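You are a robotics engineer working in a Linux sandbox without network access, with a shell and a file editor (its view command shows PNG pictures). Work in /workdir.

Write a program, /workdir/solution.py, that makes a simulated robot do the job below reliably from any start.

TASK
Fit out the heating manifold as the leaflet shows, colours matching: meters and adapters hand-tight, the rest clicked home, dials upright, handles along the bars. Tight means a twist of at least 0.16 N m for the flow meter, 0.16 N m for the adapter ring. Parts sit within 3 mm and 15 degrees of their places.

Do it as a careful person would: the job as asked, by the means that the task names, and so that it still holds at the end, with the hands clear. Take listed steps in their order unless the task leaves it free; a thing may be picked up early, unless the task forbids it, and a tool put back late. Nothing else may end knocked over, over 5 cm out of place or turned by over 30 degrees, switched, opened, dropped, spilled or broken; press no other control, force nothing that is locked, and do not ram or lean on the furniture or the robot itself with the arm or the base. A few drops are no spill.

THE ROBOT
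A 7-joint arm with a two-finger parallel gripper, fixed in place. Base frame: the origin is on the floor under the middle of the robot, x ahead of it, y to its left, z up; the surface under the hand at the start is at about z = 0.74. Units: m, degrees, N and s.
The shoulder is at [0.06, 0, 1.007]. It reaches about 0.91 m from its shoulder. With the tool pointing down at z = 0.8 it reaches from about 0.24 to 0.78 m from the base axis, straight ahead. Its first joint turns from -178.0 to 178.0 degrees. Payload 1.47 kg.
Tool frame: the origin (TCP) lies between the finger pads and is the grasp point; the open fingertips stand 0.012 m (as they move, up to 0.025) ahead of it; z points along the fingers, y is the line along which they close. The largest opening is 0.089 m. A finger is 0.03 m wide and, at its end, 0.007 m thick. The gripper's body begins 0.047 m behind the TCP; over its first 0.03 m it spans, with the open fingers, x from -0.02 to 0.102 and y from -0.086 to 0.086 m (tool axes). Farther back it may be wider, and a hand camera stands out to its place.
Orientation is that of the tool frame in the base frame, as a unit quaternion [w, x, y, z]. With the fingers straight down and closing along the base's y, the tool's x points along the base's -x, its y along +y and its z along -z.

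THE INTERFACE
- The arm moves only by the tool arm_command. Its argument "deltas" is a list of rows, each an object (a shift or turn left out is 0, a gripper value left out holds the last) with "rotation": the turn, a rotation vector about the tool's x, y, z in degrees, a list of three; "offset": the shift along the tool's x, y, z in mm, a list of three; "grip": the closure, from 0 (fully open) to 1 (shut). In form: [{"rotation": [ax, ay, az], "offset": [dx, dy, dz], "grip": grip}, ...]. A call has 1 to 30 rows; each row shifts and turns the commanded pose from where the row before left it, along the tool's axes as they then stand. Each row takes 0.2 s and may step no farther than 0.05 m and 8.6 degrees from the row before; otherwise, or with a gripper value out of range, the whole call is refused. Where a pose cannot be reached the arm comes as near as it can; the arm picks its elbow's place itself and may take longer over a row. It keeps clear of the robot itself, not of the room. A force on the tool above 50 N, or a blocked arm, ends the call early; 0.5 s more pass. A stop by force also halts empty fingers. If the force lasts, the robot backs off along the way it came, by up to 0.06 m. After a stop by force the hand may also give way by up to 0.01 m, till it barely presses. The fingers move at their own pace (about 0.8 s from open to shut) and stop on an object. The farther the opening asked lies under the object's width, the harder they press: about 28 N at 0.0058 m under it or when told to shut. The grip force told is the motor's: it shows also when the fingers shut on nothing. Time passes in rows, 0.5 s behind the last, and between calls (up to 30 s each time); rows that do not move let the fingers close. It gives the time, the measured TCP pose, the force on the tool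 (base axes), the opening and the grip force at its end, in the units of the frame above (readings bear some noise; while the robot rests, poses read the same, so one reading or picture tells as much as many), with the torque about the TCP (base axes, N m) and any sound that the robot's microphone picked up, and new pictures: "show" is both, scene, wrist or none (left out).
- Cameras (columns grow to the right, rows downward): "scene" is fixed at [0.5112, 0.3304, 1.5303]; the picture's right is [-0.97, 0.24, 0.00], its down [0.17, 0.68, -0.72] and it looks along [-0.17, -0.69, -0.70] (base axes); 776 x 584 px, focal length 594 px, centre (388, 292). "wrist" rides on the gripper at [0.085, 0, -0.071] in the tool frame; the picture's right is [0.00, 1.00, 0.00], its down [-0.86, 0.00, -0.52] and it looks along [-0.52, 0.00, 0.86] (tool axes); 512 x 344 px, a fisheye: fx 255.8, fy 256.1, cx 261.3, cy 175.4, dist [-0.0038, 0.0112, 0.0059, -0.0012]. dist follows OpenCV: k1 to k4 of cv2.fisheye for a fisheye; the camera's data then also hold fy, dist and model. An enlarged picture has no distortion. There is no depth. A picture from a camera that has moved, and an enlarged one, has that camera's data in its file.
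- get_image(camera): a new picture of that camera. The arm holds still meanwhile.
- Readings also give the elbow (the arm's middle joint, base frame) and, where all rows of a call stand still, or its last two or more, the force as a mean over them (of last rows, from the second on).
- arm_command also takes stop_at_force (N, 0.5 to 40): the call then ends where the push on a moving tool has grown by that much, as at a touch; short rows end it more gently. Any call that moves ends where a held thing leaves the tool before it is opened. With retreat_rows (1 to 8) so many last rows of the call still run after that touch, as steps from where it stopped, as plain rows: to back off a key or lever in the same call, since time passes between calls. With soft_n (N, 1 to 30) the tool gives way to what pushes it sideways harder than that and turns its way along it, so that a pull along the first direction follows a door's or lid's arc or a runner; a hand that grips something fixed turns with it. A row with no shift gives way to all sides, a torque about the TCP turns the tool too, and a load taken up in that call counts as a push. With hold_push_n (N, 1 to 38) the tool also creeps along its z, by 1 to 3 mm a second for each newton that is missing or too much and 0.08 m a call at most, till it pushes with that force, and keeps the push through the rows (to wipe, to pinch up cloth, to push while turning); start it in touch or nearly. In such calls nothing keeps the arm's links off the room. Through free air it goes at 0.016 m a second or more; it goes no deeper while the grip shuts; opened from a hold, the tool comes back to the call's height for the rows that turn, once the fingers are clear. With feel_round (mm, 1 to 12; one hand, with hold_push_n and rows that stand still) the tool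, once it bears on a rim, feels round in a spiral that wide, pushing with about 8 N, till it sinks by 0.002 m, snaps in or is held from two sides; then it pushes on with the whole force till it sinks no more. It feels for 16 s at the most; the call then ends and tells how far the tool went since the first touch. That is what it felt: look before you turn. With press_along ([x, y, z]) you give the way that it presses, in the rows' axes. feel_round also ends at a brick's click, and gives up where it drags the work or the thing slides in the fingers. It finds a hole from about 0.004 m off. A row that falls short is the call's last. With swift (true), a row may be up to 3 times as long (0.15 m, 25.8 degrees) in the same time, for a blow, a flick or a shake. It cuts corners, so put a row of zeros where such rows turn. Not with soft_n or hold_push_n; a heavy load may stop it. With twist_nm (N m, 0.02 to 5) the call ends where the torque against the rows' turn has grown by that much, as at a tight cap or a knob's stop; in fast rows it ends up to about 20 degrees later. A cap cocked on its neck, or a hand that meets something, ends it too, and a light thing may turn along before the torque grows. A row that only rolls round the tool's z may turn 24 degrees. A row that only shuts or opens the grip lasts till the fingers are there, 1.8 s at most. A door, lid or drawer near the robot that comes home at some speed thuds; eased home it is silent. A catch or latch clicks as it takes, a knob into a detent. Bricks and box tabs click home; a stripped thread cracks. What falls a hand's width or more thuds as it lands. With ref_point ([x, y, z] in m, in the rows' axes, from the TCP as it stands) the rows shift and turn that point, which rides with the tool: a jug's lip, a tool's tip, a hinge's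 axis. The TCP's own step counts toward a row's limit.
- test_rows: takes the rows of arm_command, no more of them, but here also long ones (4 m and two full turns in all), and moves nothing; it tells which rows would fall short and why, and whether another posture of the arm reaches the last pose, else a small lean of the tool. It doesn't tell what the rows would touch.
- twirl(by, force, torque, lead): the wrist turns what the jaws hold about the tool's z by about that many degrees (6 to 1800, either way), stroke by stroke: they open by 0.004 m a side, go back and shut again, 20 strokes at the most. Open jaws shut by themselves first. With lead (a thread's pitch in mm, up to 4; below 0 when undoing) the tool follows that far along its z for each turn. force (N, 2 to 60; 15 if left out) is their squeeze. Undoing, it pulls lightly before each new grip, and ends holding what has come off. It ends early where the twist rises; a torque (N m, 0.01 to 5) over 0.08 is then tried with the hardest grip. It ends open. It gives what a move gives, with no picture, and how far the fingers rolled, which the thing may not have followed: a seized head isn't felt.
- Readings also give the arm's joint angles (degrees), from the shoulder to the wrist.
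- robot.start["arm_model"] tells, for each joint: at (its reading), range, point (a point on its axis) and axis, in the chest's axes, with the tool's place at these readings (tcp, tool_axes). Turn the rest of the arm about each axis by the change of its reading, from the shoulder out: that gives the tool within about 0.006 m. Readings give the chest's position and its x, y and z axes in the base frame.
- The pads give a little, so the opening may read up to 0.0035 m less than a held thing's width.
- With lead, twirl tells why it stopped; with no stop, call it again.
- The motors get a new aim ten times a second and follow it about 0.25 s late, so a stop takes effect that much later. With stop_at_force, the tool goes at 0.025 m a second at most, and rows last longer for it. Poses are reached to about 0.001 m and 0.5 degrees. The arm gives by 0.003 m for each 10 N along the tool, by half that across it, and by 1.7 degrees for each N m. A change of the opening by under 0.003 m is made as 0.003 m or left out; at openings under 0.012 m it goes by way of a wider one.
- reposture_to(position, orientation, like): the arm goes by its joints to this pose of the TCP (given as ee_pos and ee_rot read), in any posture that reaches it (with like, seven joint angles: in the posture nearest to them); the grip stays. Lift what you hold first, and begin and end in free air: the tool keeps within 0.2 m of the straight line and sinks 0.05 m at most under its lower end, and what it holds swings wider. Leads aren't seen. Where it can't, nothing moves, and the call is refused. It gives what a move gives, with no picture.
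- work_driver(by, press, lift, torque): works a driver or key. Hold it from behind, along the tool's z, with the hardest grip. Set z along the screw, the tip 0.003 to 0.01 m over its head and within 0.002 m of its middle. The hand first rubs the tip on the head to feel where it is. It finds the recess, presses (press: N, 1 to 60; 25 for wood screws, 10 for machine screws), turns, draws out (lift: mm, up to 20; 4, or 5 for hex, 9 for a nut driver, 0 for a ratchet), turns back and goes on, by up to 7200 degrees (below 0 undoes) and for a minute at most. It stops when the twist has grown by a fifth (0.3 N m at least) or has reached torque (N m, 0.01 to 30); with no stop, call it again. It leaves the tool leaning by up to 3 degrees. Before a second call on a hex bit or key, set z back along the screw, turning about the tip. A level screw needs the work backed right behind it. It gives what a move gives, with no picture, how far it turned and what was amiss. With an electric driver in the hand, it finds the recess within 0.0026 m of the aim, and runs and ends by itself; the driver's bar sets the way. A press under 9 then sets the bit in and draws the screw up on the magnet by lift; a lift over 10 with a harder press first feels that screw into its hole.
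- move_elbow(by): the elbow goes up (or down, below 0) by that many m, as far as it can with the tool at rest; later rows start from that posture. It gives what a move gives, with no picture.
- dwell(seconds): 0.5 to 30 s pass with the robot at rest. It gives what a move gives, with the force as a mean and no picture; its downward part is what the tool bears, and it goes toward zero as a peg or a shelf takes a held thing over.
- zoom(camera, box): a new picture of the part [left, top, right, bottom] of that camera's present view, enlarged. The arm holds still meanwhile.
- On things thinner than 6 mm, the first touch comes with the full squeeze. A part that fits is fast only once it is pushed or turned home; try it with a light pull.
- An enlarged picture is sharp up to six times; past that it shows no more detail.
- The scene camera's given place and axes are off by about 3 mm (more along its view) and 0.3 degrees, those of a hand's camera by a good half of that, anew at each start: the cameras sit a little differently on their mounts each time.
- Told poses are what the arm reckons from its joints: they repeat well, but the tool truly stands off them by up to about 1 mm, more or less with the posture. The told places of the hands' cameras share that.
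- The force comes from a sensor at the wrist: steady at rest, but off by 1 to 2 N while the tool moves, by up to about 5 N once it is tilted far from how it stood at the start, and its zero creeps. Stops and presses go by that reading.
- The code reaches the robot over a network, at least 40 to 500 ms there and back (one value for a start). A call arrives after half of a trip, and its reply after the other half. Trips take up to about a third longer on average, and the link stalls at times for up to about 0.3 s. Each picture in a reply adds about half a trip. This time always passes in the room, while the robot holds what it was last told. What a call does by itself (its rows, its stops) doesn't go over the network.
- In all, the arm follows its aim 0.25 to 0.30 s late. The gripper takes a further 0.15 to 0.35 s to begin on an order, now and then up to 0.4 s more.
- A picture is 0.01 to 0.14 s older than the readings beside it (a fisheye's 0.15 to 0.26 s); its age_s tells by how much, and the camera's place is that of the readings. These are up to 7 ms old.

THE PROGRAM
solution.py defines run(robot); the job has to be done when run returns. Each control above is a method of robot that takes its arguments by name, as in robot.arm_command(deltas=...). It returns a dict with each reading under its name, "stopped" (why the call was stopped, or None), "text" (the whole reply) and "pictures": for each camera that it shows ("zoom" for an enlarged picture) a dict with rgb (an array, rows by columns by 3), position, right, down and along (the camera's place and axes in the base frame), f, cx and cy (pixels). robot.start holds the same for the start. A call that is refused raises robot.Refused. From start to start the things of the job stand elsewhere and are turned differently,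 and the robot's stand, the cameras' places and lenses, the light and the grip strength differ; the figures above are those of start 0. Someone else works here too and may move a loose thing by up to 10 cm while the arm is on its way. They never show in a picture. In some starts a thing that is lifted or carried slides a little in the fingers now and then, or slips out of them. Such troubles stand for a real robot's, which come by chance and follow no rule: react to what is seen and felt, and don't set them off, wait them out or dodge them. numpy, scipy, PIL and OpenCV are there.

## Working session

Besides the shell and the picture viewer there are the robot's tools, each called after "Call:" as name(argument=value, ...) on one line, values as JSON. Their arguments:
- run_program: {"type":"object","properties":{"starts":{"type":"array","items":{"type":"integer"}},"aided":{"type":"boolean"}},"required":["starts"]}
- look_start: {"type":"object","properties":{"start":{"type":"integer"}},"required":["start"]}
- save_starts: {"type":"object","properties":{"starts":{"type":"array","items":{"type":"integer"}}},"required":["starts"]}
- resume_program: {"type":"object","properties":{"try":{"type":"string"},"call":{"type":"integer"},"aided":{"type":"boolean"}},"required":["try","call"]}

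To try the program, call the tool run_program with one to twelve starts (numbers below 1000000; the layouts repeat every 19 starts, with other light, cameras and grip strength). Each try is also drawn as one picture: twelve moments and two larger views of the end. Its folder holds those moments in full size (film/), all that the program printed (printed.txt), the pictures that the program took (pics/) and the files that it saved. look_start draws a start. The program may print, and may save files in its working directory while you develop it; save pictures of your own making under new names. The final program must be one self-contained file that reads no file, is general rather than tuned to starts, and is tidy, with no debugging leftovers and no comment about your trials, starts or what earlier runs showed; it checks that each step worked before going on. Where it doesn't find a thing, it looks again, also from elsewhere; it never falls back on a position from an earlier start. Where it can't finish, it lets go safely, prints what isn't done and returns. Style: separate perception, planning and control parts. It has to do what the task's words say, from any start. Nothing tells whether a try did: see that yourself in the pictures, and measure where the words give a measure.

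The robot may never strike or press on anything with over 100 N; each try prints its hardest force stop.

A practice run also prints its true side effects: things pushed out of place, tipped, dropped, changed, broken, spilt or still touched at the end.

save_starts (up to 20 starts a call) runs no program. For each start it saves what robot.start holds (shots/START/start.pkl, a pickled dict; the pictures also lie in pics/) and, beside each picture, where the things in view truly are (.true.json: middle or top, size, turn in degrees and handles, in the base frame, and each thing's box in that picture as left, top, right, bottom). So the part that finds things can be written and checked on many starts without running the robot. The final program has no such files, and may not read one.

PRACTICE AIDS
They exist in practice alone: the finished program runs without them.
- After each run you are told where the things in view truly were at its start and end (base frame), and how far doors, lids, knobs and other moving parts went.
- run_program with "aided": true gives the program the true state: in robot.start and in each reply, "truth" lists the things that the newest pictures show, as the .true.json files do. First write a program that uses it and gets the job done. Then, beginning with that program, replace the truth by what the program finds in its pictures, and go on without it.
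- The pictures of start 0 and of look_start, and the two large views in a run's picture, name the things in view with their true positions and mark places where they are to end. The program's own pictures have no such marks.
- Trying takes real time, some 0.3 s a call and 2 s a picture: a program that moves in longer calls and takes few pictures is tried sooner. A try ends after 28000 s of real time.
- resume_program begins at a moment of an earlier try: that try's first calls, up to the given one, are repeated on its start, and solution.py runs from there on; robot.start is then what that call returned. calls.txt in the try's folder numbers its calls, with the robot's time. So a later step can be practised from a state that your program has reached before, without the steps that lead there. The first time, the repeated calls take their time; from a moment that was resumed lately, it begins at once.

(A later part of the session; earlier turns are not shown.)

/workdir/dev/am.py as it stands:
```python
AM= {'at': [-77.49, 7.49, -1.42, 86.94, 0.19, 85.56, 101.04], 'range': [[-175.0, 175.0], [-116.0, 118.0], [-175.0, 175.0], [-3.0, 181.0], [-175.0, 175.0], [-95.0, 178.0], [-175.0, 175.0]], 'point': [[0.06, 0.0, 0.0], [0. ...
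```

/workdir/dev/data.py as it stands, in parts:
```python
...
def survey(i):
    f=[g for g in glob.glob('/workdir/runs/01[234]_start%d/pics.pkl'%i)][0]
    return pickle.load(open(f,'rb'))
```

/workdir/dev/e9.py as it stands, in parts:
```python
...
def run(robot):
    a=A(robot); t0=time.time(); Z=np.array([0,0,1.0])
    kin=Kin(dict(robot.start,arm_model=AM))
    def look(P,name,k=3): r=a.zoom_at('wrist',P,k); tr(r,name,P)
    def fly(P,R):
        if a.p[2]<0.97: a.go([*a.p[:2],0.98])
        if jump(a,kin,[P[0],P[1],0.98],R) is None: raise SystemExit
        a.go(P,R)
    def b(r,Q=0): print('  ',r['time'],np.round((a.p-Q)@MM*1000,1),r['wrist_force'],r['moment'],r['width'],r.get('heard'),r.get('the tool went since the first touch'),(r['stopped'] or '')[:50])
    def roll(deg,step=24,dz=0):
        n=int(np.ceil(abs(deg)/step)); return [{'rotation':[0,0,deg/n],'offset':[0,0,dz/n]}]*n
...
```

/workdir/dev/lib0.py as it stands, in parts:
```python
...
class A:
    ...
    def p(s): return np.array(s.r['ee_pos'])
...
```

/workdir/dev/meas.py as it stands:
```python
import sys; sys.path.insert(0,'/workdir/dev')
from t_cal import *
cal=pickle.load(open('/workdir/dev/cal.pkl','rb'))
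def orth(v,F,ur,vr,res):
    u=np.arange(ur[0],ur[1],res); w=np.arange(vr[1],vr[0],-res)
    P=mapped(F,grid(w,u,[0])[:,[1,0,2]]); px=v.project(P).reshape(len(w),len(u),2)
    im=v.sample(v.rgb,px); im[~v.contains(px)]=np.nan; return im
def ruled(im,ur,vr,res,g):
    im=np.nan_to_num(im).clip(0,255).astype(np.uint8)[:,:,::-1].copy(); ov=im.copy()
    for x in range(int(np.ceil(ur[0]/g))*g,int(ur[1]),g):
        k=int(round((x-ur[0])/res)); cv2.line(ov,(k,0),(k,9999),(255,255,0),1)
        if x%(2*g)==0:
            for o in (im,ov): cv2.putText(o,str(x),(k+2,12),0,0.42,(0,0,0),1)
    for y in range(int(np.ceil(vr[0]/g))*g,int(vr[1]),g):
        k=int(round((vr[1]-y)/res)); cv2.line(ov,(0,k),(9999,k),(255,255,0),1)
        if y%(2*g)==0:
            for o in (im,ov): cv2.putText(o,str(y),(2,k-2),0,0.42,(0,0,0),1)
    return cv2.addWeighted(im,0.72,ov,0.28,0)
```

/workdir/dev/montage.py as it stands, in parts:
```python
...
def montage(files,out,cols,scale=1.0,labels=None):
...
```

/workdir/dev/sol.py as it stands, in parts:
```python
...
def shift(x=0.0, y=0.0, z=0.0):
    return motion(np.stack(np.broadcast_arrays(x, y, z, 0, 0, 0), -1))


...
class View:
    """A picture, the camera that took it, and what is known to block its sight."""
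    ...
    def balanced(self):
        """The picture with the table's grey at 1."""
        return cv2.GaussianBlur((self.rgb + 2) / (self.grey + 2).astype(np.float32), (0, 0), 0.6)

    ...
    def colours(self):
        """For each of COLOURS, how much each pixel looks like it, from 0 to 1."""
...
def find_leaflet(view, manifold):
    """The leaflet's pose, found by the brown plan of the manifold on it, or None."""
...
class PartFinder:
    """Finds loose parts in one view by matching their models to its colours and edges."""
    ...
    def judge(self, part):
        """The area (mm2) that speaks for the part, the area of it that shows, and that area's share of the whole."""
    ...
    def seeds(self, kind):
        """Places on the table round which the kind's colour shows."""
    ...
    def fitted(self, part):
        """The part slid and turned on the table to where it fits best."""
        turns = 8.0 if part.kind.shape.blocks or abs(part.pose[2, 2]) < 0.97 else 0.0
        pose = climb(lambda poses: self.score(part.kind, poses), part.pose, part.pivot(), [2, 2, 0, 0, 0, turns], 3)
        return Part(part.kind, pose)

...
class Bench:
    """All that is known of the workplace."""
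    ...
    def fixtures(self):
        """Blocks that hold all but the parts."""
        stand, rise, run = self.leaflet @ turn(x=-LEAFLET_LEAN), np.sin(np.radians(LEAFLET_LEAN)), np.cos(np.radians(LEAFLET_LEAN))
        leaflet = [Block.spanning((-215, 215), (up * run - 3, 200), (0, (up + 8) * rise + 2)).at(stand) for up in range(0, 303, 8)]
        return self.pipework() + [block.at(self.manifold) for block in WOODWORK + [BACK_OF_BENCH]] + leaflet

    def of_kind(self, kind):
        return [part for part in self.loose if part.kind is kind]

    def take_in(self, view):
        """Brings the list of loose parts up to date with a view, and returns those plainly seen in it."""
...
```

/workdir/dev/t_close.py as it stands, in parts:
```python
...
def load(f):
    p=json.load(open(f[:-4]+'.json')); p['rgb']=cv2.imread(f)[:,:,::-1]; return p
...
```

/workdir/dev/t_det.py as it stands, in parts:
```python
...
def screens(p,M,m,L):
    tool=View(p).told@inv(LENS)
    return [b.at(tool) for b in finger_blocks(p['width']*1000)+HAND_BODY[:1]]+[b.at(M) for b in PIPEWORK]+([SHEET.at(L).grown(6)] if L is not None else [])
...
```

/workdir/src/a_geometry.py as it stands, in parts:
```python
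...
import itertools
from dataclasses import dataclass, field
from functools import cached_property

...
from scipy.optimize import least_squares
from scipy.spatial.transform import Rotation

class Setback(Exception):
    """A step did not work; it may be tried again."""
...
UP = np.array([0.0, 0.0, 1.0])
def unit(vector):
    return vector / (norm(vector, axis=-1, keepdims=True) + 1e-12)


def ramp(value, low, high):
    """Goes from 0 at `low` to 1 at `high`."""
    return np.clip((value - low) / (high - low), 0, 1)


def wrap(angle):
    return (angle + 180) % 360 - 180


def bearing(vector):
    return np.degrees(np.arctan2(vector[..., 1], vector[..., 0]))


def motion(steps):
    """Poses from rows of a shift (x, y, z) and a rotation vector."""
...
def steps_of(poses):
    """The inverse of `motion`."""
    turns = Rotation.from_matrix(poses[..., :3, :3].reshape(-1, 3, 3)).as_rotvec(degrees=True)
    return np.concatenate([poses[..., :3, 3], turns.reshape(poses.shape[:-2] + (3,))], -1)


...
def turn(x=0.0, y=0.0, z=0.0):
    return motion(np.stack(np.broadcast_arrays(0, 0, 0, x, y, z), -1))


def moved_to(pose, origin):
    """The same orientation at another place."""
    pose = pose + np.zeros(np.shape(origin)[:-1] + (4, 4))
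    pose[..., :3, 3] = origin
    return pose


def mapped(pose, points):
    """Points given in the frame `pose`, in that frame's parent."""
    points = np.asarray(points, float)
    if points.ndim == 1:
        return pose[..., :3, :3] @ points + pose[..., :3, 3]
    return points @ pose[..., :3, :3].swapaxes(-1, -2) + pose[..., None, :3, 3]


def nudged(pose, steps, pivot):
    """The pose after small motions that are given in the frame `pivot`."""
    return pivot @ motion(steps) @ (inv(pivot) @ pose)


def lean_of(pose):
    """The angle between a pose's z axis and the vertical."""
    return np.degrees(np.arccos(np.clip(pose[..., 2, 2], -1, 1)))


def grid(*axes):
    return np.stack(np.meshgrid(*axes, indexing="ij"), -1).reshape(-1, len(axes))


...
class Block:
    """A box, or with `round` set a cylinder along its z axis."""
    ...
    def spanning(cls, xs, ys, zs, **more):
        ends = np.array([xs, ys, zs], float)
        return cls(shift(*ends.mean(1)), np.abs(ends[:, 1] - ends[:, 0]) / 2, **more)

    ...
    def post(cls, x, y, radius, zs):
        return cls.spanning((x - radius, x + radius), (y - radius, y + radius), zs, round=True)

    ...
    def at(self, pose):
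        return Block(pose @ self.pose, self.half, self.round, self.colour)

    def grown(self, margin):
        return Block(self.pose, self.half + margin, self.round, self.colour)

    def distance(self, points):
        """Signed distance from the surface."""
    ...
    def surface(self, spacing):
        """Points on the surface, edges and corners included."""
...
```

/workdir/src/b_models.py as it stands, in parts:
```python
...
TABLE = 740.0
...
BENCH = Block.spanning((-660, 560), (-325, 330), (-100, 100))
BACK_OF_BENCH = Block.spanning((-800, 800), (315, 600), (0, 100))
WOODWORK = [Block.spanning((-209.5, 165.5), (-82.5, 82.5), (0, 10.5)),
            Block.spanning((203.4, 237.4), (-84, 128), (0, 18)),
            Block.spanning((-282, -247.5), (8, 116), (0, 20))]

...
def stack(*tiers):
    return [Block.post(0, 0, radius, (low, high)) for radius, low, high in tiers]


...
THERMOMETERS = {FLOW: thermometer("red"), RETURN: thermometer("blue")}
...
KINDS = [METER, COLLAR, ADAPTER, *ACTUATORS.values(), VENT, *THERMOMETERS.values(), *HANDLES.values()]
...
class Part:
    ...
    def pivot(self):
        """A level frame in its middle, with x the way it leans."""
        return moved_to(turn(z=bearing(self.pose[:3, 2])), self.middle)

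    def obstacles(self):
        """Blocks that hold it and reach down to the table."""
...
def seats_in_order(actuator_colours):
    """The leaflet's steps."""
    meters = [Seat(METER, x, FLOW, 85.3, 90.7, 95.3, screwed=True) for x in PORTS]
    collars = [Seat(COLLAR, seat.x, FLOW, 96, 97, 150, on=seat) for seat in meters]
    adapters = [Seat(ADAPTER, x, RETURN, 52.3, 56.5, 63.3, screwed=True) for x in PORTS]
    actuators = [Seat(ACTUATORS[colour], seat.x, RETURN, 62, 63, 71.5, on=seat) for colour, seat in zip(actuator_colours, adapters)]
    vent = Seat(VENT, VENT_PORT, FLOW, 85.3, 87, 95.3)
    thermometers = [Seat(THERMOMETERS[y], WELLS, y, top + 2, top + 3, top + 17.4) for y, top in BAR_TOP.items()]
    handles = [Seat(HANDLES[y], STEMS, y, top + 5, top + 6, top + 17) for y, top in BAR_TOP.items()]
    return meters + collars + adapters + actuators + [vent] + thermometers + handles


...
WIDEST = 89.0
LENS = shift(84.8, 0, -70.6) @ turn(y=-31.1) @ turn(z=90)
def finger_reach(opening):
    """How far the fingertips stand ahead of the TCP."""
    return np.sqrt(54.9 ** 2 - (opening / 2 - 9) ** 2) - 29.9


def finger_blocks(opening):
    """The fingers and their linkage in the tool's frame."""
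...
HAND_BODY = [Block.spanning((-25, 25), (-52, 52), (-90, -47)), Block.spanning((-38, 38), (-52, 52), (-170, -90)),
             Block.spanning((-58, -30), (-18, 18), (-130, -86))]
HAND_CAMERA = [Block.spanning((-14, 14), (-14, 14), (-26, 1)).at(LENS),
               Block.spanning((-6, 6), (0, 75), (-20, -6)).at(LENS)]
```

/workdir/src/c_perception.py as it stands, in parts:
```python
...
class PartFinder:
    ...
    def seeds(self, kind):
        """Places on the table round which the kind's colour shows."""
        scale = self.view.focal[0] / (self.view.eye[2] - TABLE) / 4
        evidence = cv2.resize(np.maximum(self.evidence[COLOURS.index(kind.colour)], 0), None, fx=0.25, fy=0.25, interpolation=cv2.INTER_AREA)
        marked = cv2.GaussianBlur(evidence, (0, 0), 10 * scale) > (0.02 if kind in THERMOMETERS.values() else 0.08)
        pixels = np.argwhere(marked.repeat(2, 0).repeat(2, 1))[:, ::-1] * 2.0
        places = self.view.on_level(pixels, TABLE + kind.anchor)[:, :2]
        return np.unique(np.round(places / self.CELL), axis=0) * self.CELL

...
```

```bash
cd /workdir; python3 - <<'E'
import sys; sys.path.insert(0,'/workdir/dev')
from t_det import *
out=[]
for i in (5,12):
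    P=survey(i)['pics']; M,m,g=cal[i]
    out.append(ruled(orth(View(P[3],m,g),M@shift(z=20),(-310,-190),(-10,140),0.3),(-310,-190),(-10,140),0.3,10))
    out.append(ruled(orth(View(P[7],m,g),M@shift(z=18),(150,270),(-110,140),0.5),(150,270),(-110,140),0.5,10))
montage(out,'view/m.png',4)
i=12;P=survey(i)['pics']; M,m,g=cal[i];v=View(P[5],m,g,screens(P[5],M,m,None)); F=PartFinder(v,M)
k=THERMOMETERS[RETURN]; p=Part(k,shift(680,77,740)); print(F.judge(p),F.judge(F.fitted(p)),norm(F.seeds(k)-[680,77],axis=1).min())
print(v.balanced[200:204,246],v.colours[6,195:215:2,246])
E
```

```text
(np.float64(566.8785245860006), np.float64(1056.204750192831), np.float64(0.9096854500552093)) (np.float64(584.1653985827311), np.float64(1071.7841871111602), np.float64(0.9228592947045411)) 8.06225774829855
[[1.4  1.4  1.37]
 [1.41 1.41 1.38]
 [1.39 1.38 1.35]
 [1.3  1.29 1.26]] [0.22 1.   1.   1.   1.   1.   1.   1.   1.   1.  ]
```

View /workdir/view/m.png

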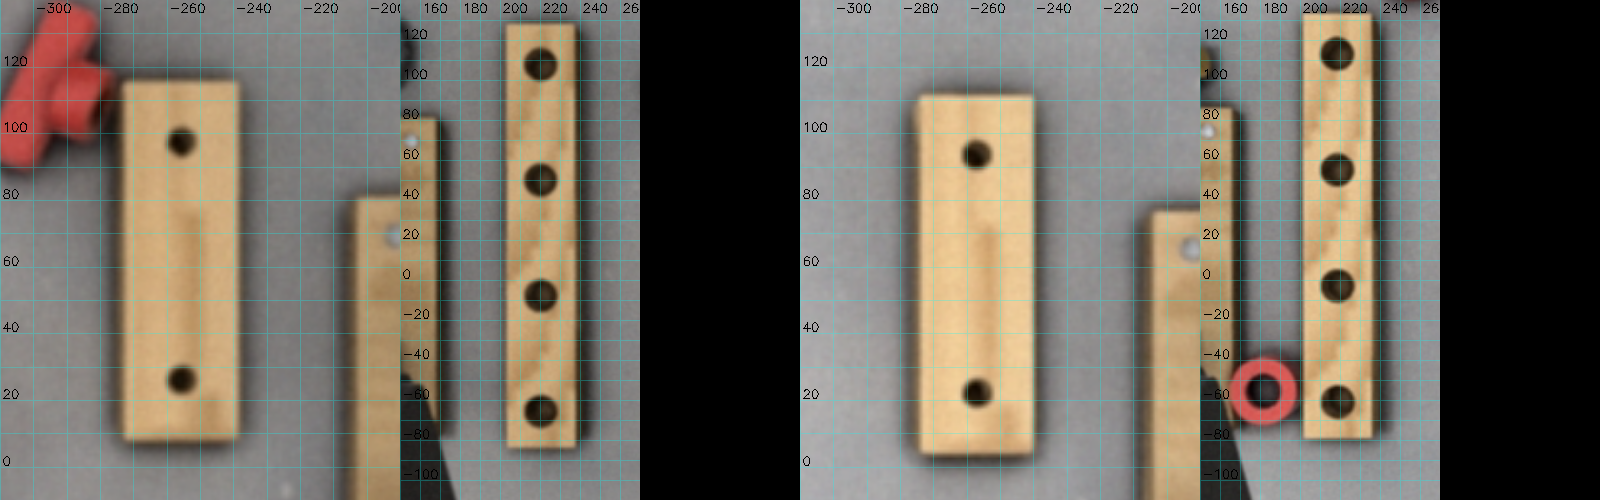

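```bash
cd /workdir; python3 - <<'E'
import sys; sys.path.insert(0,'/workdir/dev')
from t_det import *
for i in range(19):
    P=survey(i)['pics']; M,m,g=cal[i]; res=[]
    for k,z,xr,yr in ((3,20,(-300,-222),(-10,140)),(7,18,(185,260),(-110,150)),(5,10.5,(-225,185),(-100,100))):
        v=View(P[k],m,g); im=orth(v,M@shift(z=z),xr,yr,0.25); im=np.nan_to_num(im)/g
        h,s,_=cv2.split(cv2.cvtColor(im.astype(np.float32),cv2.COLOR_RGB2HSV)); w=((s>0.2)&(np.abs(h-36)<14))
        c=w.mean(0); r=w.mean(1); xs=np.flatnonzero(c>0.35*c.max()); ys=np.flatnonzero(r>0.35*r.max())
        res+=[xr[0]+0.25*xs[0],xr[0]+0.25*xs[-1],yr[1]-0.25*ys[-1],yr[1]-0.25*ys[0]]
    print(i,np.round(res).astype(int))
E
```

```text
0 [-276 -238    4  113  202  240  -81  132 -202  166  -84   83]
1 [-275 -237    6  116  202  242  -84  130 -201  166  -84   84]
2 [-274 -237    6  116  203  242 -110  128 -199  168  -84   83]
3 [-273 -235    8  118  203  242  -86  127 -199  167  -84   82]
4 [-275 -237    7  118  203  243  -87  150 -200  167  -84   84]
5 [-276 -237    6  117  202  242  -85  129 -200  166  -84   84]
6 [-275 -237    6  116  203  242  -83  130 -200  166  -83   83]
7 [-274 -236    8  118  202  242  -88  126 -200  166  -84   82]
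8 [-276 -238    5  115  203  242  -83  131 -201  166  -83   84]
9 [-274 -236    7  117  202  242 -108  128 -200  168  -84   83]
10 [-274 -236    6  117  202  242  -85  128 -200  166  -84   84]
11 [-276 -238    7  117  203  242  -84  130 -200  166  -83   84]
12 [-276 -239    2  112  200  240  -80  134 -202  165  -84   84]
13 [-276 -238    4  115  202  241  -82  132 -201  166  -84   84]
14 [-275 -237    7  117  202  242  -87  127 -200  166  -85   82]
15 [-274 -236    8  118  204  243  -86  150 -199  167  -84   83]
16 [-276 -238    4  140  202  241  -83  131 -201  165  -84   83]
17 [-276 -237    7  117  202  242  -85  129 -200  166  -84   84]
18 [-275 -236    9  119  204  243  -89  124 -199  167  -85   82]
```

```bash
cd /workdir; python3 - <<'E'
s=open('src/b_models.py').read()
s=s.replace('(-209.5, 165.5)','(-199.5, 165.5)').replace('(-282, -247.5)','(-273.5, -239.3)')
open('src/b_models.py','w').write(s)
s=open('src/c_perception.py').read()
s=s.replace('''        marked = cv2.GaussianBlur(evidence, (0, 0), 10 * scale) > (0.02 if kind in THERMOMETERS.values() else 0.08)
''','''        blur, least = (14, 0.01) if kind in THERMOMETERS.values() else (9, 0.08)
        marked = cv2.GaussianBlur(evidence, (0, 0), blur * scale) > least
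''')
open('src/c_perception.py','w').write(s)
E
python3 dev/t_det.py 12 5 1 15| head -4; grep -h -i "stop" runs/01[01]_start0/printed.txt | cut -c1-330 | head -12; cat runs/011_start0/printed.txt | cut -c1-200 | head -60
```

```text
12 11s 
5 10s 
1 10s 
15 11s 
['stopped', 'text', 'time', 'ee_pos', 'ee_rot', 'wrist_force', 'mean force', 'moment', 'width', 'finger_force', 'joint angles', 'elbow', "joints allow a turn about the tool's z of", 'chest position', 'chest axes', 'truth', 'pictures']
['stopped', 'text', 'time', 'ee_pos', 'ee_rot', 'wrist_force', 'mean force', 'moment', 'width', 'finger_force', 'joint angles', 'elbow', "joints allow a turn about the tool's z of", 'chest position', 'chest axes', 'truth', 'pictures']
['stopped', 'text', 'time', 'ee_pos', 'ee_rot', 'wrist_force', 'mean force', 'moment', 'width', 'finger_force', 'joint angles', 'elbow', "joints allow a turn about the tool's z of", 'chest position', 'chest axes', 'truth', 'pictures']
    time: 275.2 | ee_pos: [0.3667, -0.4089, 0.822] | wrist_force: [0.5, -0.2, 1.0] | mean force: [-0.74, 1.19, 7.03] | moment: [-0.07, -0.04, 0.01] | width: 0.0418 | finger_force: 27.6 | the tool went since the first touch: [-0.0007, 0.0015, -0.0057] | stopped in row 5: it sank and bears again, or is held from two sides; the com
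   289.5 [ 29.9 546.3 829.5] [0.0, 0.7, 1.8] [-0.1, 0.04, -0.01] 0.0392 None None stopped in row 5: the torque grew by the amount as
   371.7 [ 0.5  0.9 -9.4] [0.3, 0.0, 0.7] [-0.07, -0.05, -0.01] 0.0374 None [-0.0001, 0.0, -0.0057] stopped in row 5: it sank and bears again, or is h
jump dt 2.9 dq [ 7.3  0.1 -7.8 -0.3  1.   0.2 -0.9] q [-53.   6.  -0. 107.  -0.  67.  82.] err [-0.1 -0.7  0.9] None
   289.5 [ 29.9 546.3 829.5] [0.0, 0.7, 1.8] [-0.1, 0.04, -0.01] 0.0392 None None stopped in row 5: the torque grew by the amount as
140.7
   290.8 [ 29.9 546.4 829.7] [0.5, 0.4, 0.4] [-0.09, 0.09, -0.01] 0.0389 None None 
   292.2 [ 29.8 546.4 829.7] [0.8, 0.5, 0.0] [-0.06, 0.07, -0.01] 0.0389 None None 
   293.5 [ 29.7 546.3 829.7] [0.3, 0.1, 0.1] [-0.07, 0.04, -0.01] 0.0389 None None 
   294.9 [ 29.7 546.6 829.7] [0.2, 2.9, 0.9] [-0.07, 0.07, -0.01] 0.0389 None None 
   296.2 [ 29.5 546.5 829.7] [0.6, 0.9, 0.1] [-0.09, 0.02, 0.0] 0.0389 None None 
   297.6 [ 30.3 547.  829.8] [0.2, 1.9, 0.6] [0.01, -0.01, -0.01] 0.0389 None None 
   299.0 [ 30.  547.1 829.8] [0.2, 1.3, 2.7] [-0.05, 0.0, -0.01] 0.0389 None None 
   300.3 [ 29.9 547.1 829.8] [0.1, 1.1, 2.9] [-0.05, -0.02, -0.01] 0.0389 None None 
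   truth adapter ring [  0.7 -44.6  68. ] -33.0 8 [0.366, -0.41, 0.808]
jump dt 4.3 dq [-0.3 -0.1  0.2 -0.1  0.3  0.1 -0.2] q [ -5. -13.  -0. 128.  -0.  64.  -5.] err [-0.2  0.4  0.5] None
   312.9 [-300.7  354.   784.1] [-0.1, 0.1, -0.1] [-0.07, 0.0, -0.01] 0.041 None None 
jump dt 2.6 dq [ 5.2 -0.2 -5.5  0.3  0.7 -0.4 -0.8] q [-53.   7.  -0. 106.   0.  67.  82.] err [-0.1 -0.5  0.3] None
   336.8 [-1.   0.6 -4.2] [-2.5, 2.0, 6.4] [-0.16, 0.05, -0.04] 0.041 None [0.0008, -0.0009, 0.0] 
   truth orange actuator [ -0.7 -44.6  92. ] -101.0 0 [0.367, -0.409, 0.832]
   338.9 [-1.   0.5 -4.2] [-3.0, 1.2, 7.7] [-0.17, 0.06, -0.04] 0.041 None None 
   340.7 [-1.   0.5 -4.2] [-3.4, 3.1, 14.2] [-0.05, 0.14, -0.05] 0.041 None None 
   342.4 [-1.1  0.4 -4.3] [-1.3, 1.4, 17.5] [0.04, 0.21, -0.03] 0.041 None None 
   344.2 [-1.   0.4 -4.4] [-2.1, 1.9, 23.5] [0.1, 0.19, -0.01] 0.041 None None 
   345.9 [-1.   0.2 -4.5] [-2.1, 3.1, 30.5] [0.12, 0.18, -0.02] 0.041 None None 
   347.6 [ -1.2  -0.  -12.6] [0.0, -0.1, 27.3] [-0.01, 0.02, -0.03] 0.041 None None 
   349.6 [ -1.5  -1.  -12.6] [1.7, -1.0, 3.4] [0.02, 0.01, -0.01] 0.041 None None 
   truth orange actuator [ -0.7 -46.   92. ] -100.0 0 [0.366, -0.408, 0.832]
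   truth orange actuator [ -0.7 -46.   92. ] -100.0 0 [0.366, -0.408, 0.832]
jump dt 1.1 dq [-0.4 -0.1  0.5  0.   0.   0.1  0.2] q [-41.   7.  -0. 107.  -0.  67.  79.] err [-0.1  0.4  0.5] None
   359.6 [-80.1 549.1 836.1] [0.3, 0.2, 0.2] [-0.05, -0.05, -0.02] 0.0374 None None 
   362.6 [-81.2 547.5 855.5] [0.0, 0.5, -0.2] [-0.07, 0.0, -0.02] 0.0374 None None 
jump dt 2.2 dq [ 2.  -0.  -2.5  0.   1.1  0.1 -0.6] q [-41.  25.   0.  82.  -0.  73.  79.] err [-0.1  0.   0.5] None
   371.7 [ 0.5  0.9 -9.4] [0.3, 0.0, 0.7] [-0.07, -0.05, -0.01] 0.0374 None [-0.0001, 0.0, -0.0057] stopped in row 5: it sank and bears again, or is h
   truth red thermometer [-113.    45.4  108. ] -132.0 2 [0.51, -0.393, 0.848]
   373.8 [ 0.5  1.  -9.5] [-2.9, 2.8, 7.7] [0.06, 0.06, 0.0] 0.0374 None None 
   375.6 [  0.4   0.5 -10.9] [-1.7, 1.7, 12.1] [0.03, 0.0, -0.01] 0.0374 None None 
   377.3 [  0.4   0.7 -11.8] [-3.0, 2.2, 18.3] [0.09, 0.04, -0.01] 0.0374 None None 
   379.1 [  0.9   0.3 -16. ] [-4.3, 3.7, 25.3] [0.19, 0.05, -0.01] 0.0374 snap None 
   381.0 [  0.9  -0.1 -16.1] [1.1, -1.6, 2.8] [-0.06, -0.04, -0.01] 0.0371 None None 
   truth red thermometer [-112.3   44.7  102. ] -132.0 1 [0.509, -0.393, 0.842]
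   truth red thermometer [-112.3   44.7  102. ] -132.0 1 [0.509, -0.393, 0.842]
real 96.26744747161865
```

```bash
cd /workdir; cat > src/d_planning.py <<'E'
# =============================================================================
# Planning
# =============================================================================

def hand_pose(heading, tilt):
    """The tool pointing down with its x at that heading, its fingers then swung toward it."""
    return turn(z=heading) @ turn(x=180) @ turn(y=tilt)


def heading_of(tool):
    return bearing(tool[..., :3, 1]) + 90


@lru_cache(maxsize=None)
def hand_points(*openings):
    """Points on the hand, in the tool's frame, with the fingers at each of these openings."""
    fingers = [block.surface(4 if block.half[2] == 20 else 8) for opening in openings for block in finger_blocks(opening)]
    return np.concatenate(fingers + [block.grown(3).surface(13) for block in HAND_BODY + HAND_CAMERA])


def extremes(points):
    """Those of the points that can be the lowest."""
    return points[ConvexHull(points).vertices]


class Kinematics:
    """The arm's joints, and the postures in which it is to work."""
    LOWEST = np.array([-170, -70, -45, 12, -115, -60, -166])
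    HIGHEST = np.array([170, 110, 45, 146, 115, 140, 166])
    EASE = np.array([1, 1, 0.08, 1, 1, 1, 1])

    def __init__(self, start):
        model, chest = start["arm_model"], np.eye(4)
        chest[:3, :3] = np.transpose(start["chest axes"])
        chest[:3, 3] = 1000 * np.array(start["chest position"])
        self.rest = np.array(model["at"])
        self.points = mapped(chest, 1000 * np.array(model["point"]))
        self.axes = unit(np.array(model["axis"]) @ chest[:3, :3].T)
        self.tool = chest @ motion(np.append(1000 * np.array(model["tcp"]), Rotation.from_matrix(
            np.transpose(model["tool_axes"])).as_rotvec(degrees=True)))
        self.shoulder = self.points[0]

    def forward(self, joints):
        """For rows of joint angles: the tool's poses, and the joints' places and axes."""
        frame = np.tile(np.eye(4), (len(joints), 1, 1))
        points, axes = [], []
        for point, axis, angles in zip(self.points, self.axes, (joints - self.rest).T):
            points.append(mapped(frame, point))
            axes.append(frame[:, :3, :3] @ axis)
            frame = frame @ moved_to(turn(*np.outer(axis, angles)), point) @ shift(*-point)
        return frame @ self.tool, np.stack(points, 1), np.stack(axes, 1)

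    def solve(self, tools):
        """Joint angles for the tool's poses, and whether they reach them."""
        azimuth = bearing(tools[:, :3, 3] - self.shoulder)
        joints = np.tile([0.0, 15, 0, 75, 0, 60, 0], (len(tools), 1))
        joints[:, 0], joints[:, 6] = azimuth, wrap(azimuth - heading_of(tools))
        for _ in range(24):
            joints = np.clip(joints, self.LOWEST, self.HIGHEST)
            reached, points, axes = self.forward(joints)
            misses = np.concatenate([tools[:, :3, 3] - reached[:, :3, 3], 5 * steps_of(tools @ inv(reached))[:, 3:]], 1)
            effects = np.concatenate([np.radians(np.cross(axes, reached[:, None, :3, 3] - points)), 5 * axes], 2)
            eased = effects * self.EASE[:, None]
            step = (eased @ np.linalg.solve(effects.swapaxes(1, 2) @ eased + 0.02 * np.eye(6), misses[..., None]))[..., 0]
            joints += step / np.maximum(1, np.abs(step).max(1, keepdims=True) / 20)
        return np.clip(joints, self.LOWEST, self.HIGHEST), norm(misses, axis=1) < 1

    def underside(self, joints):
        """Points under the wrist and the forearm."""
        _, points, axes = self.forward(joints)
        centres = points[:, 5, None] - axes[:, 4, None] * np.arange(0, 300, 50)[:, None]
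        ball = 58 * unit(grid(np.linspace(-1, 1, 5), np.linspace(-1, 1, 5), [-0.5]))
        return (centres[:, :, None] + ball).reshape(len(joints), -1, 3)


class Relief:
    """A map, to the millimetre, of how high things stand on the table."""
    SIZE, CORNER = (1100, 1600), (800, 500)

    def __init__(self, manifold, blocks):
        self.to_map = shift(*self.CORNER) @ inv(manifold)
        self.heights = np.zeros(self.SIZE, np.uint16)
        self.widened = {}
        for block in sorted(blocks, key=lambda block: block.top):
            corners = mapped(turn(z=np.arange(0, 360, 15)), [1, 0, 0]) if block.round else grid([-1, 1], [-1, 1], [0])[[0, 1, 3, 2]]
            outline = mapped(self.to_map @ block.pose, corners * block.half)[:, :2]
            cv2.fillConvexPoly(self.heights, np.round(16 * outline).astype(np.int32), int(np.ceil(block.top - TABLE)), shift=4)

    def read(self, image, points):
        cells = np.round(mapped(self.to_map, points.reshape(-1, 3))).astype(int)
        return image[np.clip(cells[:, 1], 0, self.SIZE[0] - 1), np.clip(cells[:, 0], 0, self.SIZE[1] - 1)].reshape(points.shape[:-1])

    def lift(self, points, margin):
        """How far each set of points would have to rise to keep that margin from all things."""
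        if margin not in self.widened:
            wide = cv2.dilate(self.heights, cv2.getStructuringElement(cv2.MORPH_ELLIPSE, (2 * margin + 1,) * 2))
            self.widened[margin] = np.where(wide > 0, wide + margin, 0).astype(np.uint16)
        return (TABLE + self.read(self.widened[margin], points) - points[..., 2]).max(-1)

    def free_radius(self, points):
        return self.read(cv2.distanceTransform((self.heights == 0).astype(np.uint8), cv2.DIST_L2, 3), points)


@dataclass
class Grasp:
    """The tool's pose at a part, and how the part then lies between the fingers."""
    tool: np.ndarray
    carried: Part
    hold: Hold
    opening: float
    cost: float
    lean: float = None  # the lean at which the part is to be set down, unless it goes to its seat


class Planner:
    """Chooses grasps, places on the table, viewpoints and routes."""
    HOVER = 80.0
    TILTS = np.arange(-44, 65, 4.0)
    CRAMP = {9: 0.0, 5: 0.7, 3: 2.0, 2: 4.5, 1: 8.0, 0: 16.0}  # what it costs to have only that margin
    EXTRA_MOVE = 4.0

    def __init__(self, kinematics, bench):
        self.kinematics, self.bench = kinematics, bench
        self.joints = np.zeros(7)
        self.shunned = []

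    def relief(self, without=(), more=()):
        parts = [part for part in self.bench.loose + self.bench.fitted + list(more) if part not in without]
        return Relief(self.bench.manifold, self.bench.fixtures() + [block for part in parts for block in part.obstacles()])

    def cramp(self, relief, points):
        """The cost of how near each set of points comes to things."""
        costs = np.full(len(points), np.inf)
        left = np.flatnonzero(relief.lift(points, 0) <= 0)
        for margin, cost in self.CRAMP.items():
            clear = relief.lift(points[left], margin) <= 0
            costs[left[clear]] = cost
            left = left[~clear]
        return costs

    def strain(self, relief, tools, rise=HOVER + 30):
        """The cost of the arm's posture at each pose, which it must be able to rise from."""
        joints, reached = self.kinematics.solve(np.concatenate([tools, shift(z=rise) @ tools]))
        joints, reached = joints[:len(tools)], reached.reshape(2, -1).all(0)
        reached &= relief.lift(self.kinematics.underside(joints), 9) <= 0
        costs = (0.002 * np.abs(joints - self.joints).max(1) + ramp(joints[:, 3], 125, 146) + ramp(np.abs(joints[:, 6]), 135, 166)
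                 + ramp(np.abs(joints[:, 4]), 50, 115) + 2 * ramp(joints[:, 5], 25, 0) * ramp(np.abs(joints[:, 4]), 10, 50))
        for shunned in self.shunned:
            steps = steps_of(inv(shunned) @ tools)
            costs += 3 * (norm(steps[:, :3], axis=1) < 25) * (norm(steps[:, 3:], axis=1) < 25)
        return np.where(reached, costs, np.inf)

    def assess(self, relief, tools, openings, costs, most=120):
        """Adds the costs of the hand's room and of the arm's posture, for the most promising poses."""
        costs = costs + np.concatenate([self.cramp(relief, mapped(some, hand_points(*openings)))
                                        for some in np.array_split(tools, len(tools) // 200 + 1)])
        order = np.argsort(costs)[:np.isfinite(costs).sum()]
        totals = np.full(len(tools), np.inf)
        for first in range(0, len(order), most):
            batch = order[first:first + most]
            if costs[batch[0]] > totals.min() + 2:
                break
            totals[batch] = costs[batch] + self.strain(relief, tools[batch])
        return totals

    @staticmethod
    def headings(part, hold):
        """The tool's headings at which the fingers close as the hold asks."""
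        axis = part.pose[:3, {"x": 0, "y": 1}.get(hold.closing, 2)]
        if hold.closing == "across":
            return np.arange(0, 360, 10.0) if abs(axis[2]) > 0.97 else bearing(axis) + np.array([0, 180])
        return bearing(axis) + np.array([-90, 90]) if abs(axis[2]) < 0.35 else np.zeros(0)

    @staticmethod
    def stances(kind, carried, width, lean):
        """For parts held so: the tool's best tilt for setting them down at that lean, and its cost."""
        tilts = np.arange(-50, 65.0)
        ups = hand_pose(0, tilts)[:, 2, :3].T
        room = (extremes(hand_points(width)) @ ups).min(0) - (mapped(carried, extremes(kind.outline)[::2]) @ ups).min(1)
        miss = np.abs(np.degrees(np.arccos(np.clip(carried[:, :3, 2] @ ups, -1, 1))) - lean) / (kind.wobble if lean == 0 else 12)
        costs = 2 * miss ** 2 + 30 * np.maximum(miss - 1, 0) + 3 * np.maximum(1.5 - room, 0) + (tilts / 50) ** 4
        return tilts[costs.argmin(1)], costs.min(1)

    def grasps(self, part, relief, hold, tilts, lean=None, extra=None):
        """The best grasp by that hold, in a list; with `lean`, one from which the part can be set down so.

        extra(carried) gives further costs for the part's poses in the tool's frame."""
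        rows = grid(self.headings(part, hold), tilts, sorted({hold.dip, min(hold.dip, 3.5), min(hold.dip, 7)}))
        if not len(rows):
            return []
        slides = np.array([0, -4, 4, -8, 8, -11, 11] if len(tilts) > 1 else [0])
        tools = (moved_to(hand_pose(rows[:, 0], rows[:, 1]), mapped(part.pose, UP * hold.height))[:, None]
                 @ shift(x=slides, z=rows[:, 2:] - finger_reach(hold.width)))
        costs = 0.012 * slides ** 2 + 5 * (1 / rows[:, 2:] - 1 / hold.dip) + (rows[:, 1:2] / 50) ** 2
        costs[mapped(tools, extremes(hand_points(hold.width)))[..., 2].min(-1) < TABLE + 1.5] = np.inf
        fine = np.isfinite(costs)
        if lean is not None and abs(lean - lean_of(part.pose)) > 20 and fine.any():
            costs[fine] += self.stances(part.kind, inv(tools[fine]) @ part.pose, hold.width, lean)[1]
        tools, costs = tools[np.arange(len(rows)), costs.argmin(1)], costs.min(1)
        tools, costs = tools[costs < 15], costs[costs < 15]
        if not len(tools):
            return []
        if extra:
            costs = costs + extra(inv(tools) @ part.pose)
        eyes = (shift(z=self.HOVER) @ tools @ LENS)[:, None, :3, 3]
        costs = costs + 3 * (relief.lift(part.middle + (eyes - part.middle) * np.linspace(0.1, 1, 40)[:, None], 3) > 0)
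        options = []
        for gap, cost in ((8, 0), (5, 0.8), (3, 2.5)):
            opening = min(hold.width + 2 * gap, WIDEST)
            inside = mapped(inv(part.pose) @ tools, hand_points(opening)[:600])
            touching = np.min([block.distance(inside).min(1) for block in part.kind.hull], 0) < 1.5
            totals = self.assess(relief, tools, (hold.width, opening), np.where(touching, np.inf, costs + cost))
            best = totals.argmin()
            options.append(Grasp(tools[best], Part(part.kind, inv(tools[best]) @ part.pose), hold, opening, totals[best], lean))
            if totals[best] < costs.min() + cost + 1.5:
                break
        return sorted((grasp for grasp in options if np.isfinite(grasp.cost)), key=lambda grasp: grasp.cost)[:1]

    def seat_costs(self, seat, opening):
        """For the tool's headings at a seat, in steps of 5 degrees on the manifold: the cost of working there."""
        hold = seat.kind.holds[0]
        tools = (seat.pose(self.bench.manifold) @ shift(z=hold.height - hold.dip + finger_reach(hold.width))
                 @ hand_pose(np.arange(0, 360, 5), 0))
        relief = self.relief([part for part in self.bench.fitted if norm(part.pose[:2, 3] - tools[0, :2, 3]) < 10])
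        points = hand_points(hold.width, opening)
        points = points[np.hypot(points[:, 0], points[:, 1]) > hold.width / 2 + 8]
        return self.cramp(relief, mapped(tools, points)) + self.strain(relief, tools)

    def seat_heading(self, seat, costs, carried):
        """For parts held so: the tool's best heading on the manifold for fitting them, and its cost."""
        if not seat.kind.facings:
            return np.full(len(carried), 5.0 * costs.argmin()), np.full(len(carried), costs.min())
        headings = np.array(seat.kind.facings) - bearing((hand_pose(0, 0) @ carried)[:, :3, 0])[:, None]
        options = costs[np.round(headings / 5).astype(int) % 72]
        return headings[np.arange(len(carried)), options.argmin(1)], options.min(1)

    def sweep(self, seat, opening):
        """The headings on the manifold between which the tool can turn a part on its seat, the greater first."""
        costs = self.seat_costs(seat, opening)
        ahead = bearing(seat.pose(self.bench.manifold)[:3, 3] - self.kinematics.shoulder) - bearing(self.bench.manifold[:3, 0])
        headings = 5 * np.round(ahead / 5) + np.arange(-150, 151, 5)
        runs = [list(run) for free, run in itertools.groupby(headings, lambda heading: costs[int(heading / 5) % 72] < 4) if free]
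        if not runs:
            raise Setback("there is no room to turn it")
        run = max(runs, key=len)
        return run[-1], run[0]

    def move_for(self, part, seat, relief=None, forward_only=False):
        """The grasp that best brings the part nearer to being fitted, or None."""
        kind, now = part.kind, lean_of(part.pose)
        relief = relief or self.relief([part])
        options = []
        if now < 8:
            costs = self.seat_costs(seat, kind.holds[0].width + 8)
            options = self.grasps(part, relief, kind.holds[0], [0], extra=lambda carried: self.seat_heading(seat, costs, carried)[1] - costs.min())
        ways = [(lean, 1 + (lean > 0)) for lean in kind.rests if lean < now - 30 or lean == 0 < now - 8]
        if not forward_only:
            ways.append((min(kind.rests, key=lambda lean: abs(lean - now)), 1 + (now > 20) + (now > 140)))
        for lean, moves in ways:
            for rank, hold in enumerate(kind.holds):
                if not options or min(grasp.cost for grasp in options) > moves * self.EXTRA_MOVE + rank + 1:
                    for grasp in self.grasps(part, relief, hold, self.TILTS, lean):
                        grasp.cost += moves * self.EXTRA_MOVE + 0.7 * rank
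                        options.append(grasp)
        return min(options, key=lambda grasp: grasp.cost, default=None)

    def spots(self, relief, near):
        """Open places on the table well within reach, the best first, with their costs."""
        spots = mapped(self.bench.manifold, grid(np.arange(-520, 480, 15), np.arange(-255, 100, 15), [0]))
        reach, free = norm((spots - self.kinematics.shoulder)[:, :2], axis=1), relief.free_radius(spots)
        edge = BENCH.at(self.bench.manifold).distance(spots * [1, 1, 0] + UP * TABLE)
        costs = 4 * ramp(free, 95, 40) + norm((spots - near)[:, :2], axis=1) / 250 + ramp(np.abs(reach - 470), 60, 160) + ramp(edge, -100, -70)
        costs[(free < 42) | (reach < 330) | (reach > 640)] = np.inf
        chosen = []
        while len(chosen) < 12 and np.isfinite(costs.min()):
            chosen.append((spots[costs.argmin()], costs.min()))
            costs[norm(spots - chosen[-1][0], axis=1) < 55] = np.inf
        return chosen

    def lowered(self, carried, width, lean, heading, spot):
        """The tool's poses at which a held part touches the table over a spot at that lean."""
        tilt = self.stances(carried.kind, carried.pose[None], width, lean)[0][0]
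        tools = hand_pose(heading, tilt)
        points = np.concatenate([extremes(mapped(carried.pose, carried.kind.outline)), extremes(hand_points(width))])
        lowest = mapped(hand_pose(0, tilt), points)[:, 2].min()
        return moved_to(tools, (spot - mapped(tools, carried.middle)) * [1, 1, 0] + UP * (TABLE - lowest))

    def placing(self, carried, width, lean, seat, near):
        """The tool's pose for setting a held part down where it can best be taken further."""
        relief = self.relief()
        spots = self.spots(relief, near)
        if not spots:
            raise Setback("there is no room on the table")
        headings = np.arange(0, 360, 15.0)
        tools = np.concatenate([self.lowered(carried, width, lean, headings, spot) for spot, _ in spots])
        costs = self.assess(relief, shift(z=1) @ tools, (width, min(width + 16, WIDEST)), np.repeat([cost for _, cost in spots], len(headings)), 300)
        best = (np.inf, None)
        for index in np.argsort(costs)[:min(30, np.isfinite(costs).sum())]:
            if costs[index] + self.EXTRA_MOVE * (lean > 0) + 2 > best[0]:
                break
            placed = Part(carried.kind, tools[index] @ carried.pose)
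            placed.pose = came_to_rest(placed, lean)
            onward = self.move_for(placed, seat, relief, forward_only=True)
            best = min(best, (costs[index] + (onward.cost if onward else 50), tools[index]), key=lambda option: option[0])
        if best[1] is None:
            raise Setback("no place on the table can be reached")
        return best[1]

    def viewpoint(self, target, height, tilts=(21, 35, 50), offsets=(0, 70, 140, 220)):
        """A pose of the tool from which the hand camera looks down on a point."""
        inward = unit((self.kinematics.shoulder - target) * [1, 1, 0])
        rows = grid(bearing(-inward) + np.arange(-90, 91, 30), tilts, offsets)
        cameras = moved_to(hand_pose(rows[:, 0], rows[:, 1]) @ LENS, target + UP * height + rows[:, 2:] * inward)
        tools = cameras @ inv(LENS)
        seen = mapped(inv(cameras), target)
        relief = self.relief()
        costs = (rows[:, 2] / 60 + np.abs(rows[:, 0] - bearing(-inward)) / 90 + norm(unit(seen)[:, :2] - [0, -0.17], axis=1) * 4
                 + self.strain(relief, tools, 0) + np.where(relief.lift(mapped(tools, hand_points(WIDEST)), 15) > 0, np.inf, 0))
        if not np.isfinite(costs.min()):
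            raise Setback("the place cannot be looked at")
        return tools[costs.argmin()]

    def route(self, start, goal, openings, carried=None):
        """Poses that lead from straight above the start to straight above the goal, clear of everything."""
        target, reached = self.kinematics.solve(goal[None])
        if not reached[0]:
            raise Setback("the place is out of reach")
        shares = np.linspace(0, 1, 121)[:, None]
        joints = self.joints + shares * (target - self.joints)
        poses = self.kinematics.forward(joints)[0]
        poses = poses @ motion((1 - shares) * steps_of(inv(poses[0]) @ start) + shares * steps_of(inv(poses[-1]) @ goal))
        points = hand_points(*openings)
        if carried:
            points = np.concatenate([points, mapped(carried.pose, carried.kind.outline)])
        points = np.concatenate([mapped(poses, points), self.kinematics.underside(joints)], 1)
        heights = poses[:, 2, 3] + np.maximum(self.relief().lift(points, 15), TABLE + 75 - points[..., 2].min(1))
        heights[[0, -1]] = np.maximum(heights[[0, -1]], poses[[0, -1], 2, 3])
        heights[0], heights[-1] = heights[:4].max(), heights[-4:].max()
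        hull = ConvexHull(np.concatenate([np.stack([shares[:, 0], heights], 1), [[0, 0], [1, 0]]]))
        knots = np.sort(hull.vertices[hull.vertices < len(shares)])
        poses[:, 2, 3] = np.interp(shares[:, 0], shares[knots, 0], heights[knots])
        return poses


def came_to_rest(part, lean):
    """The pose that a part takes on the table when it is let go near that lean."""
    pose = nudged(part.pose, [0, 0, 0, 0, lean - lean_of(part.pose), 0], part.pivot())
    return shift(z=TABLE - mapped(pose, part.kind.outline)[:, 2].min()) @ pose


E
python3 - <<'E'
s=open('src/a_geometry.py').read()
s=s.replace('from functools import cached_property','from functools import cached_property, lru_cache').replace('from scipy.spatial.transform','from scipy.spatial import ConvexHull\nfrom scipy.spatial.transform').replace('import dataclass, field','import dataclass')
open('src/a_geometry.py','w').write(s)
s=open('src/b_models.py').read()
s=s.replace('''             Block.spanning((-58, -30), (-18, 18), (-130, -86))]''','''             Block.spanning((-58, -30), (-18, 18), (-130, -86)), Block.post(0, 0, 44, (-290, -160))]''')
s=s.replace('top + 2, top + 3, top + 17.4','top + 2, top + 8, top + 17.4')
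open('src/b_models.py','w').write(s)
E
cat > dev/t_plan.py <<'E'
import sys; sys.path.insert(0,'/workdir/dev')
from t_det import *
def world(i):
    P=survey(i)['pics']; M,m,g=cal[i]; b=Bench(M)
    b.leaflet=find_leaflet(View(P[8],m,g,screens(P[8],M,m,None)[:13]),M)
    for k in (3,5,7,2,4,6): b.take_in(View(P[k],m,g,screens(P[k],M,m,b.leaflet)))
    return b
if __name__=='__main__':
  try: W=pickle.load(open('dev/worlds.pkl','rb'))
  except Exception: W={}
  for i in map(int,sys.argv[1:]):
    if i not in W:
        b=world(i); W[i]=(b.manifold,b.leaflet,[(p.kind.name,p.pose,p.match) for p in b.loose]); pickle.dump(W,open('dev/worlds.pkl','wb'))
    b=Bench(W[i][0]); b.leaflet=W[i][1]; b.loose=[Part([k for k in KINDS if k.name==n][0],p,m) for n,p,m in W[i][2]]
    kin=Kinematics(pickle.load(open('shots/%d/start.pkl'%i,'rb'))); pl=Planner(kin,b); t=time.time(); msg=[]
    for seat in seats_in_order(['green','orange','purple']):
        if not b.of_kind(seat.kind): msg.append('%s MISSING'%seat.kind.name); continue
        part=b.of_kind(seat.kind)[0]; s=seat.kind.name[-7:]
        for n in range(5):
            g=pl.move_for(part,seat)
            if g is None: s+=' NONE@%s'%mapped(inv(b.manifold),part.middle).astype(int); b.loose.remove(part); break
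            b.loose.remove(part)
            if g.lean is None:
                if g.cost>2.5: s+=' fit%.1f'%g.cost
                break
            tool=pl.placing(g.carried,g.hold.width,g.lean,seat,part.middle)
            tl=lambda T: np.degrees(np.arcsin(T[2,0]))
            s+=' %s%d>%d(%.0f>%.0f c%.1f)'%(g.hold.closing[0],g.hold.width,g.lean,tl(g.tool),tl(tool),g.cost)
            part=Part(part.kind,tool@g.carried.pose); part.pose=came_to_rest(part,g.lean); b.loose.append(part)
        if seat.screwed and i==0: s+=' sweep %s'%(pl.sweep(seat,seat.kind.holds[0].width+7),)
        b.fitted.append(Part(seat.kind,seat.pose(b.manifold)))
        if len(s)>7: msg.append(s)
    print(i,'%.0fs'%(time.time()-t),' | '.join(msg))
E
python3 dev/t_plan.py 0 1
```

```text
0 22s w meter z65>96(16>5 c10.7) a26>0(60>-36 c6.3) sweep (np.float64(240.0), np.float64(-60.0)) | w meter z65>96(-32>-9 c13.0) a26>0(60>-36 c6.4) sweep (np.float64(235.0), np.float64(-65.0)) | flow meter MISSING |  collar a32>0(4>4 c4.2) |  collar a32>0(16>16 c5.0) | er ring sweep (np.float64(20.0), np.float64(-20.0)) | er ring sweep (np.float64(20.0), np.float64(-20.0)) | er ring sweep (np.float64(20.0), np.float64(-20.0)) | ir vent a32>90(-4>-4 c8.1) a32>0(-44>46 c6.1) |  handle x52>108(12>24 c21.8) x52>0(64>-41 c9.9) |  handle z28>108(56>26 c13.3) z28>108(0>0 c9.6) z28>108(0>0 c9.6) z28>108(0>0 c9.6) z28>108(0>0 c9.6)
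1 27s w meter a26>96(-16>-16 c8.4) a26>0(60>-36 c6.4) | w meter a26>96(0>0 c8.2) a26>0(60>-36 c6.2) | flow meter MISSING |  collar a32>0(24>24 c10.3) |  collar a32>0(28>27 c5.4) | er ring a42>0(4>4 c4.6) | er ring a42>0(-16>-16 c6.5) | ctuator a42>90(-44>44 c10.0) a42>0(-44>46 c6.0) | ir vent a32>90(20>20 c8.6) a32>0(-44>46 c6.1) | mometer a38>0(4>4 c4.1) |  handle x52>108(-4>4 c9.8) x52>0(64>-41 c9.8) |  handle x52>108(0>-12 c9.7) x52>0(64>-41 c9.8)
```

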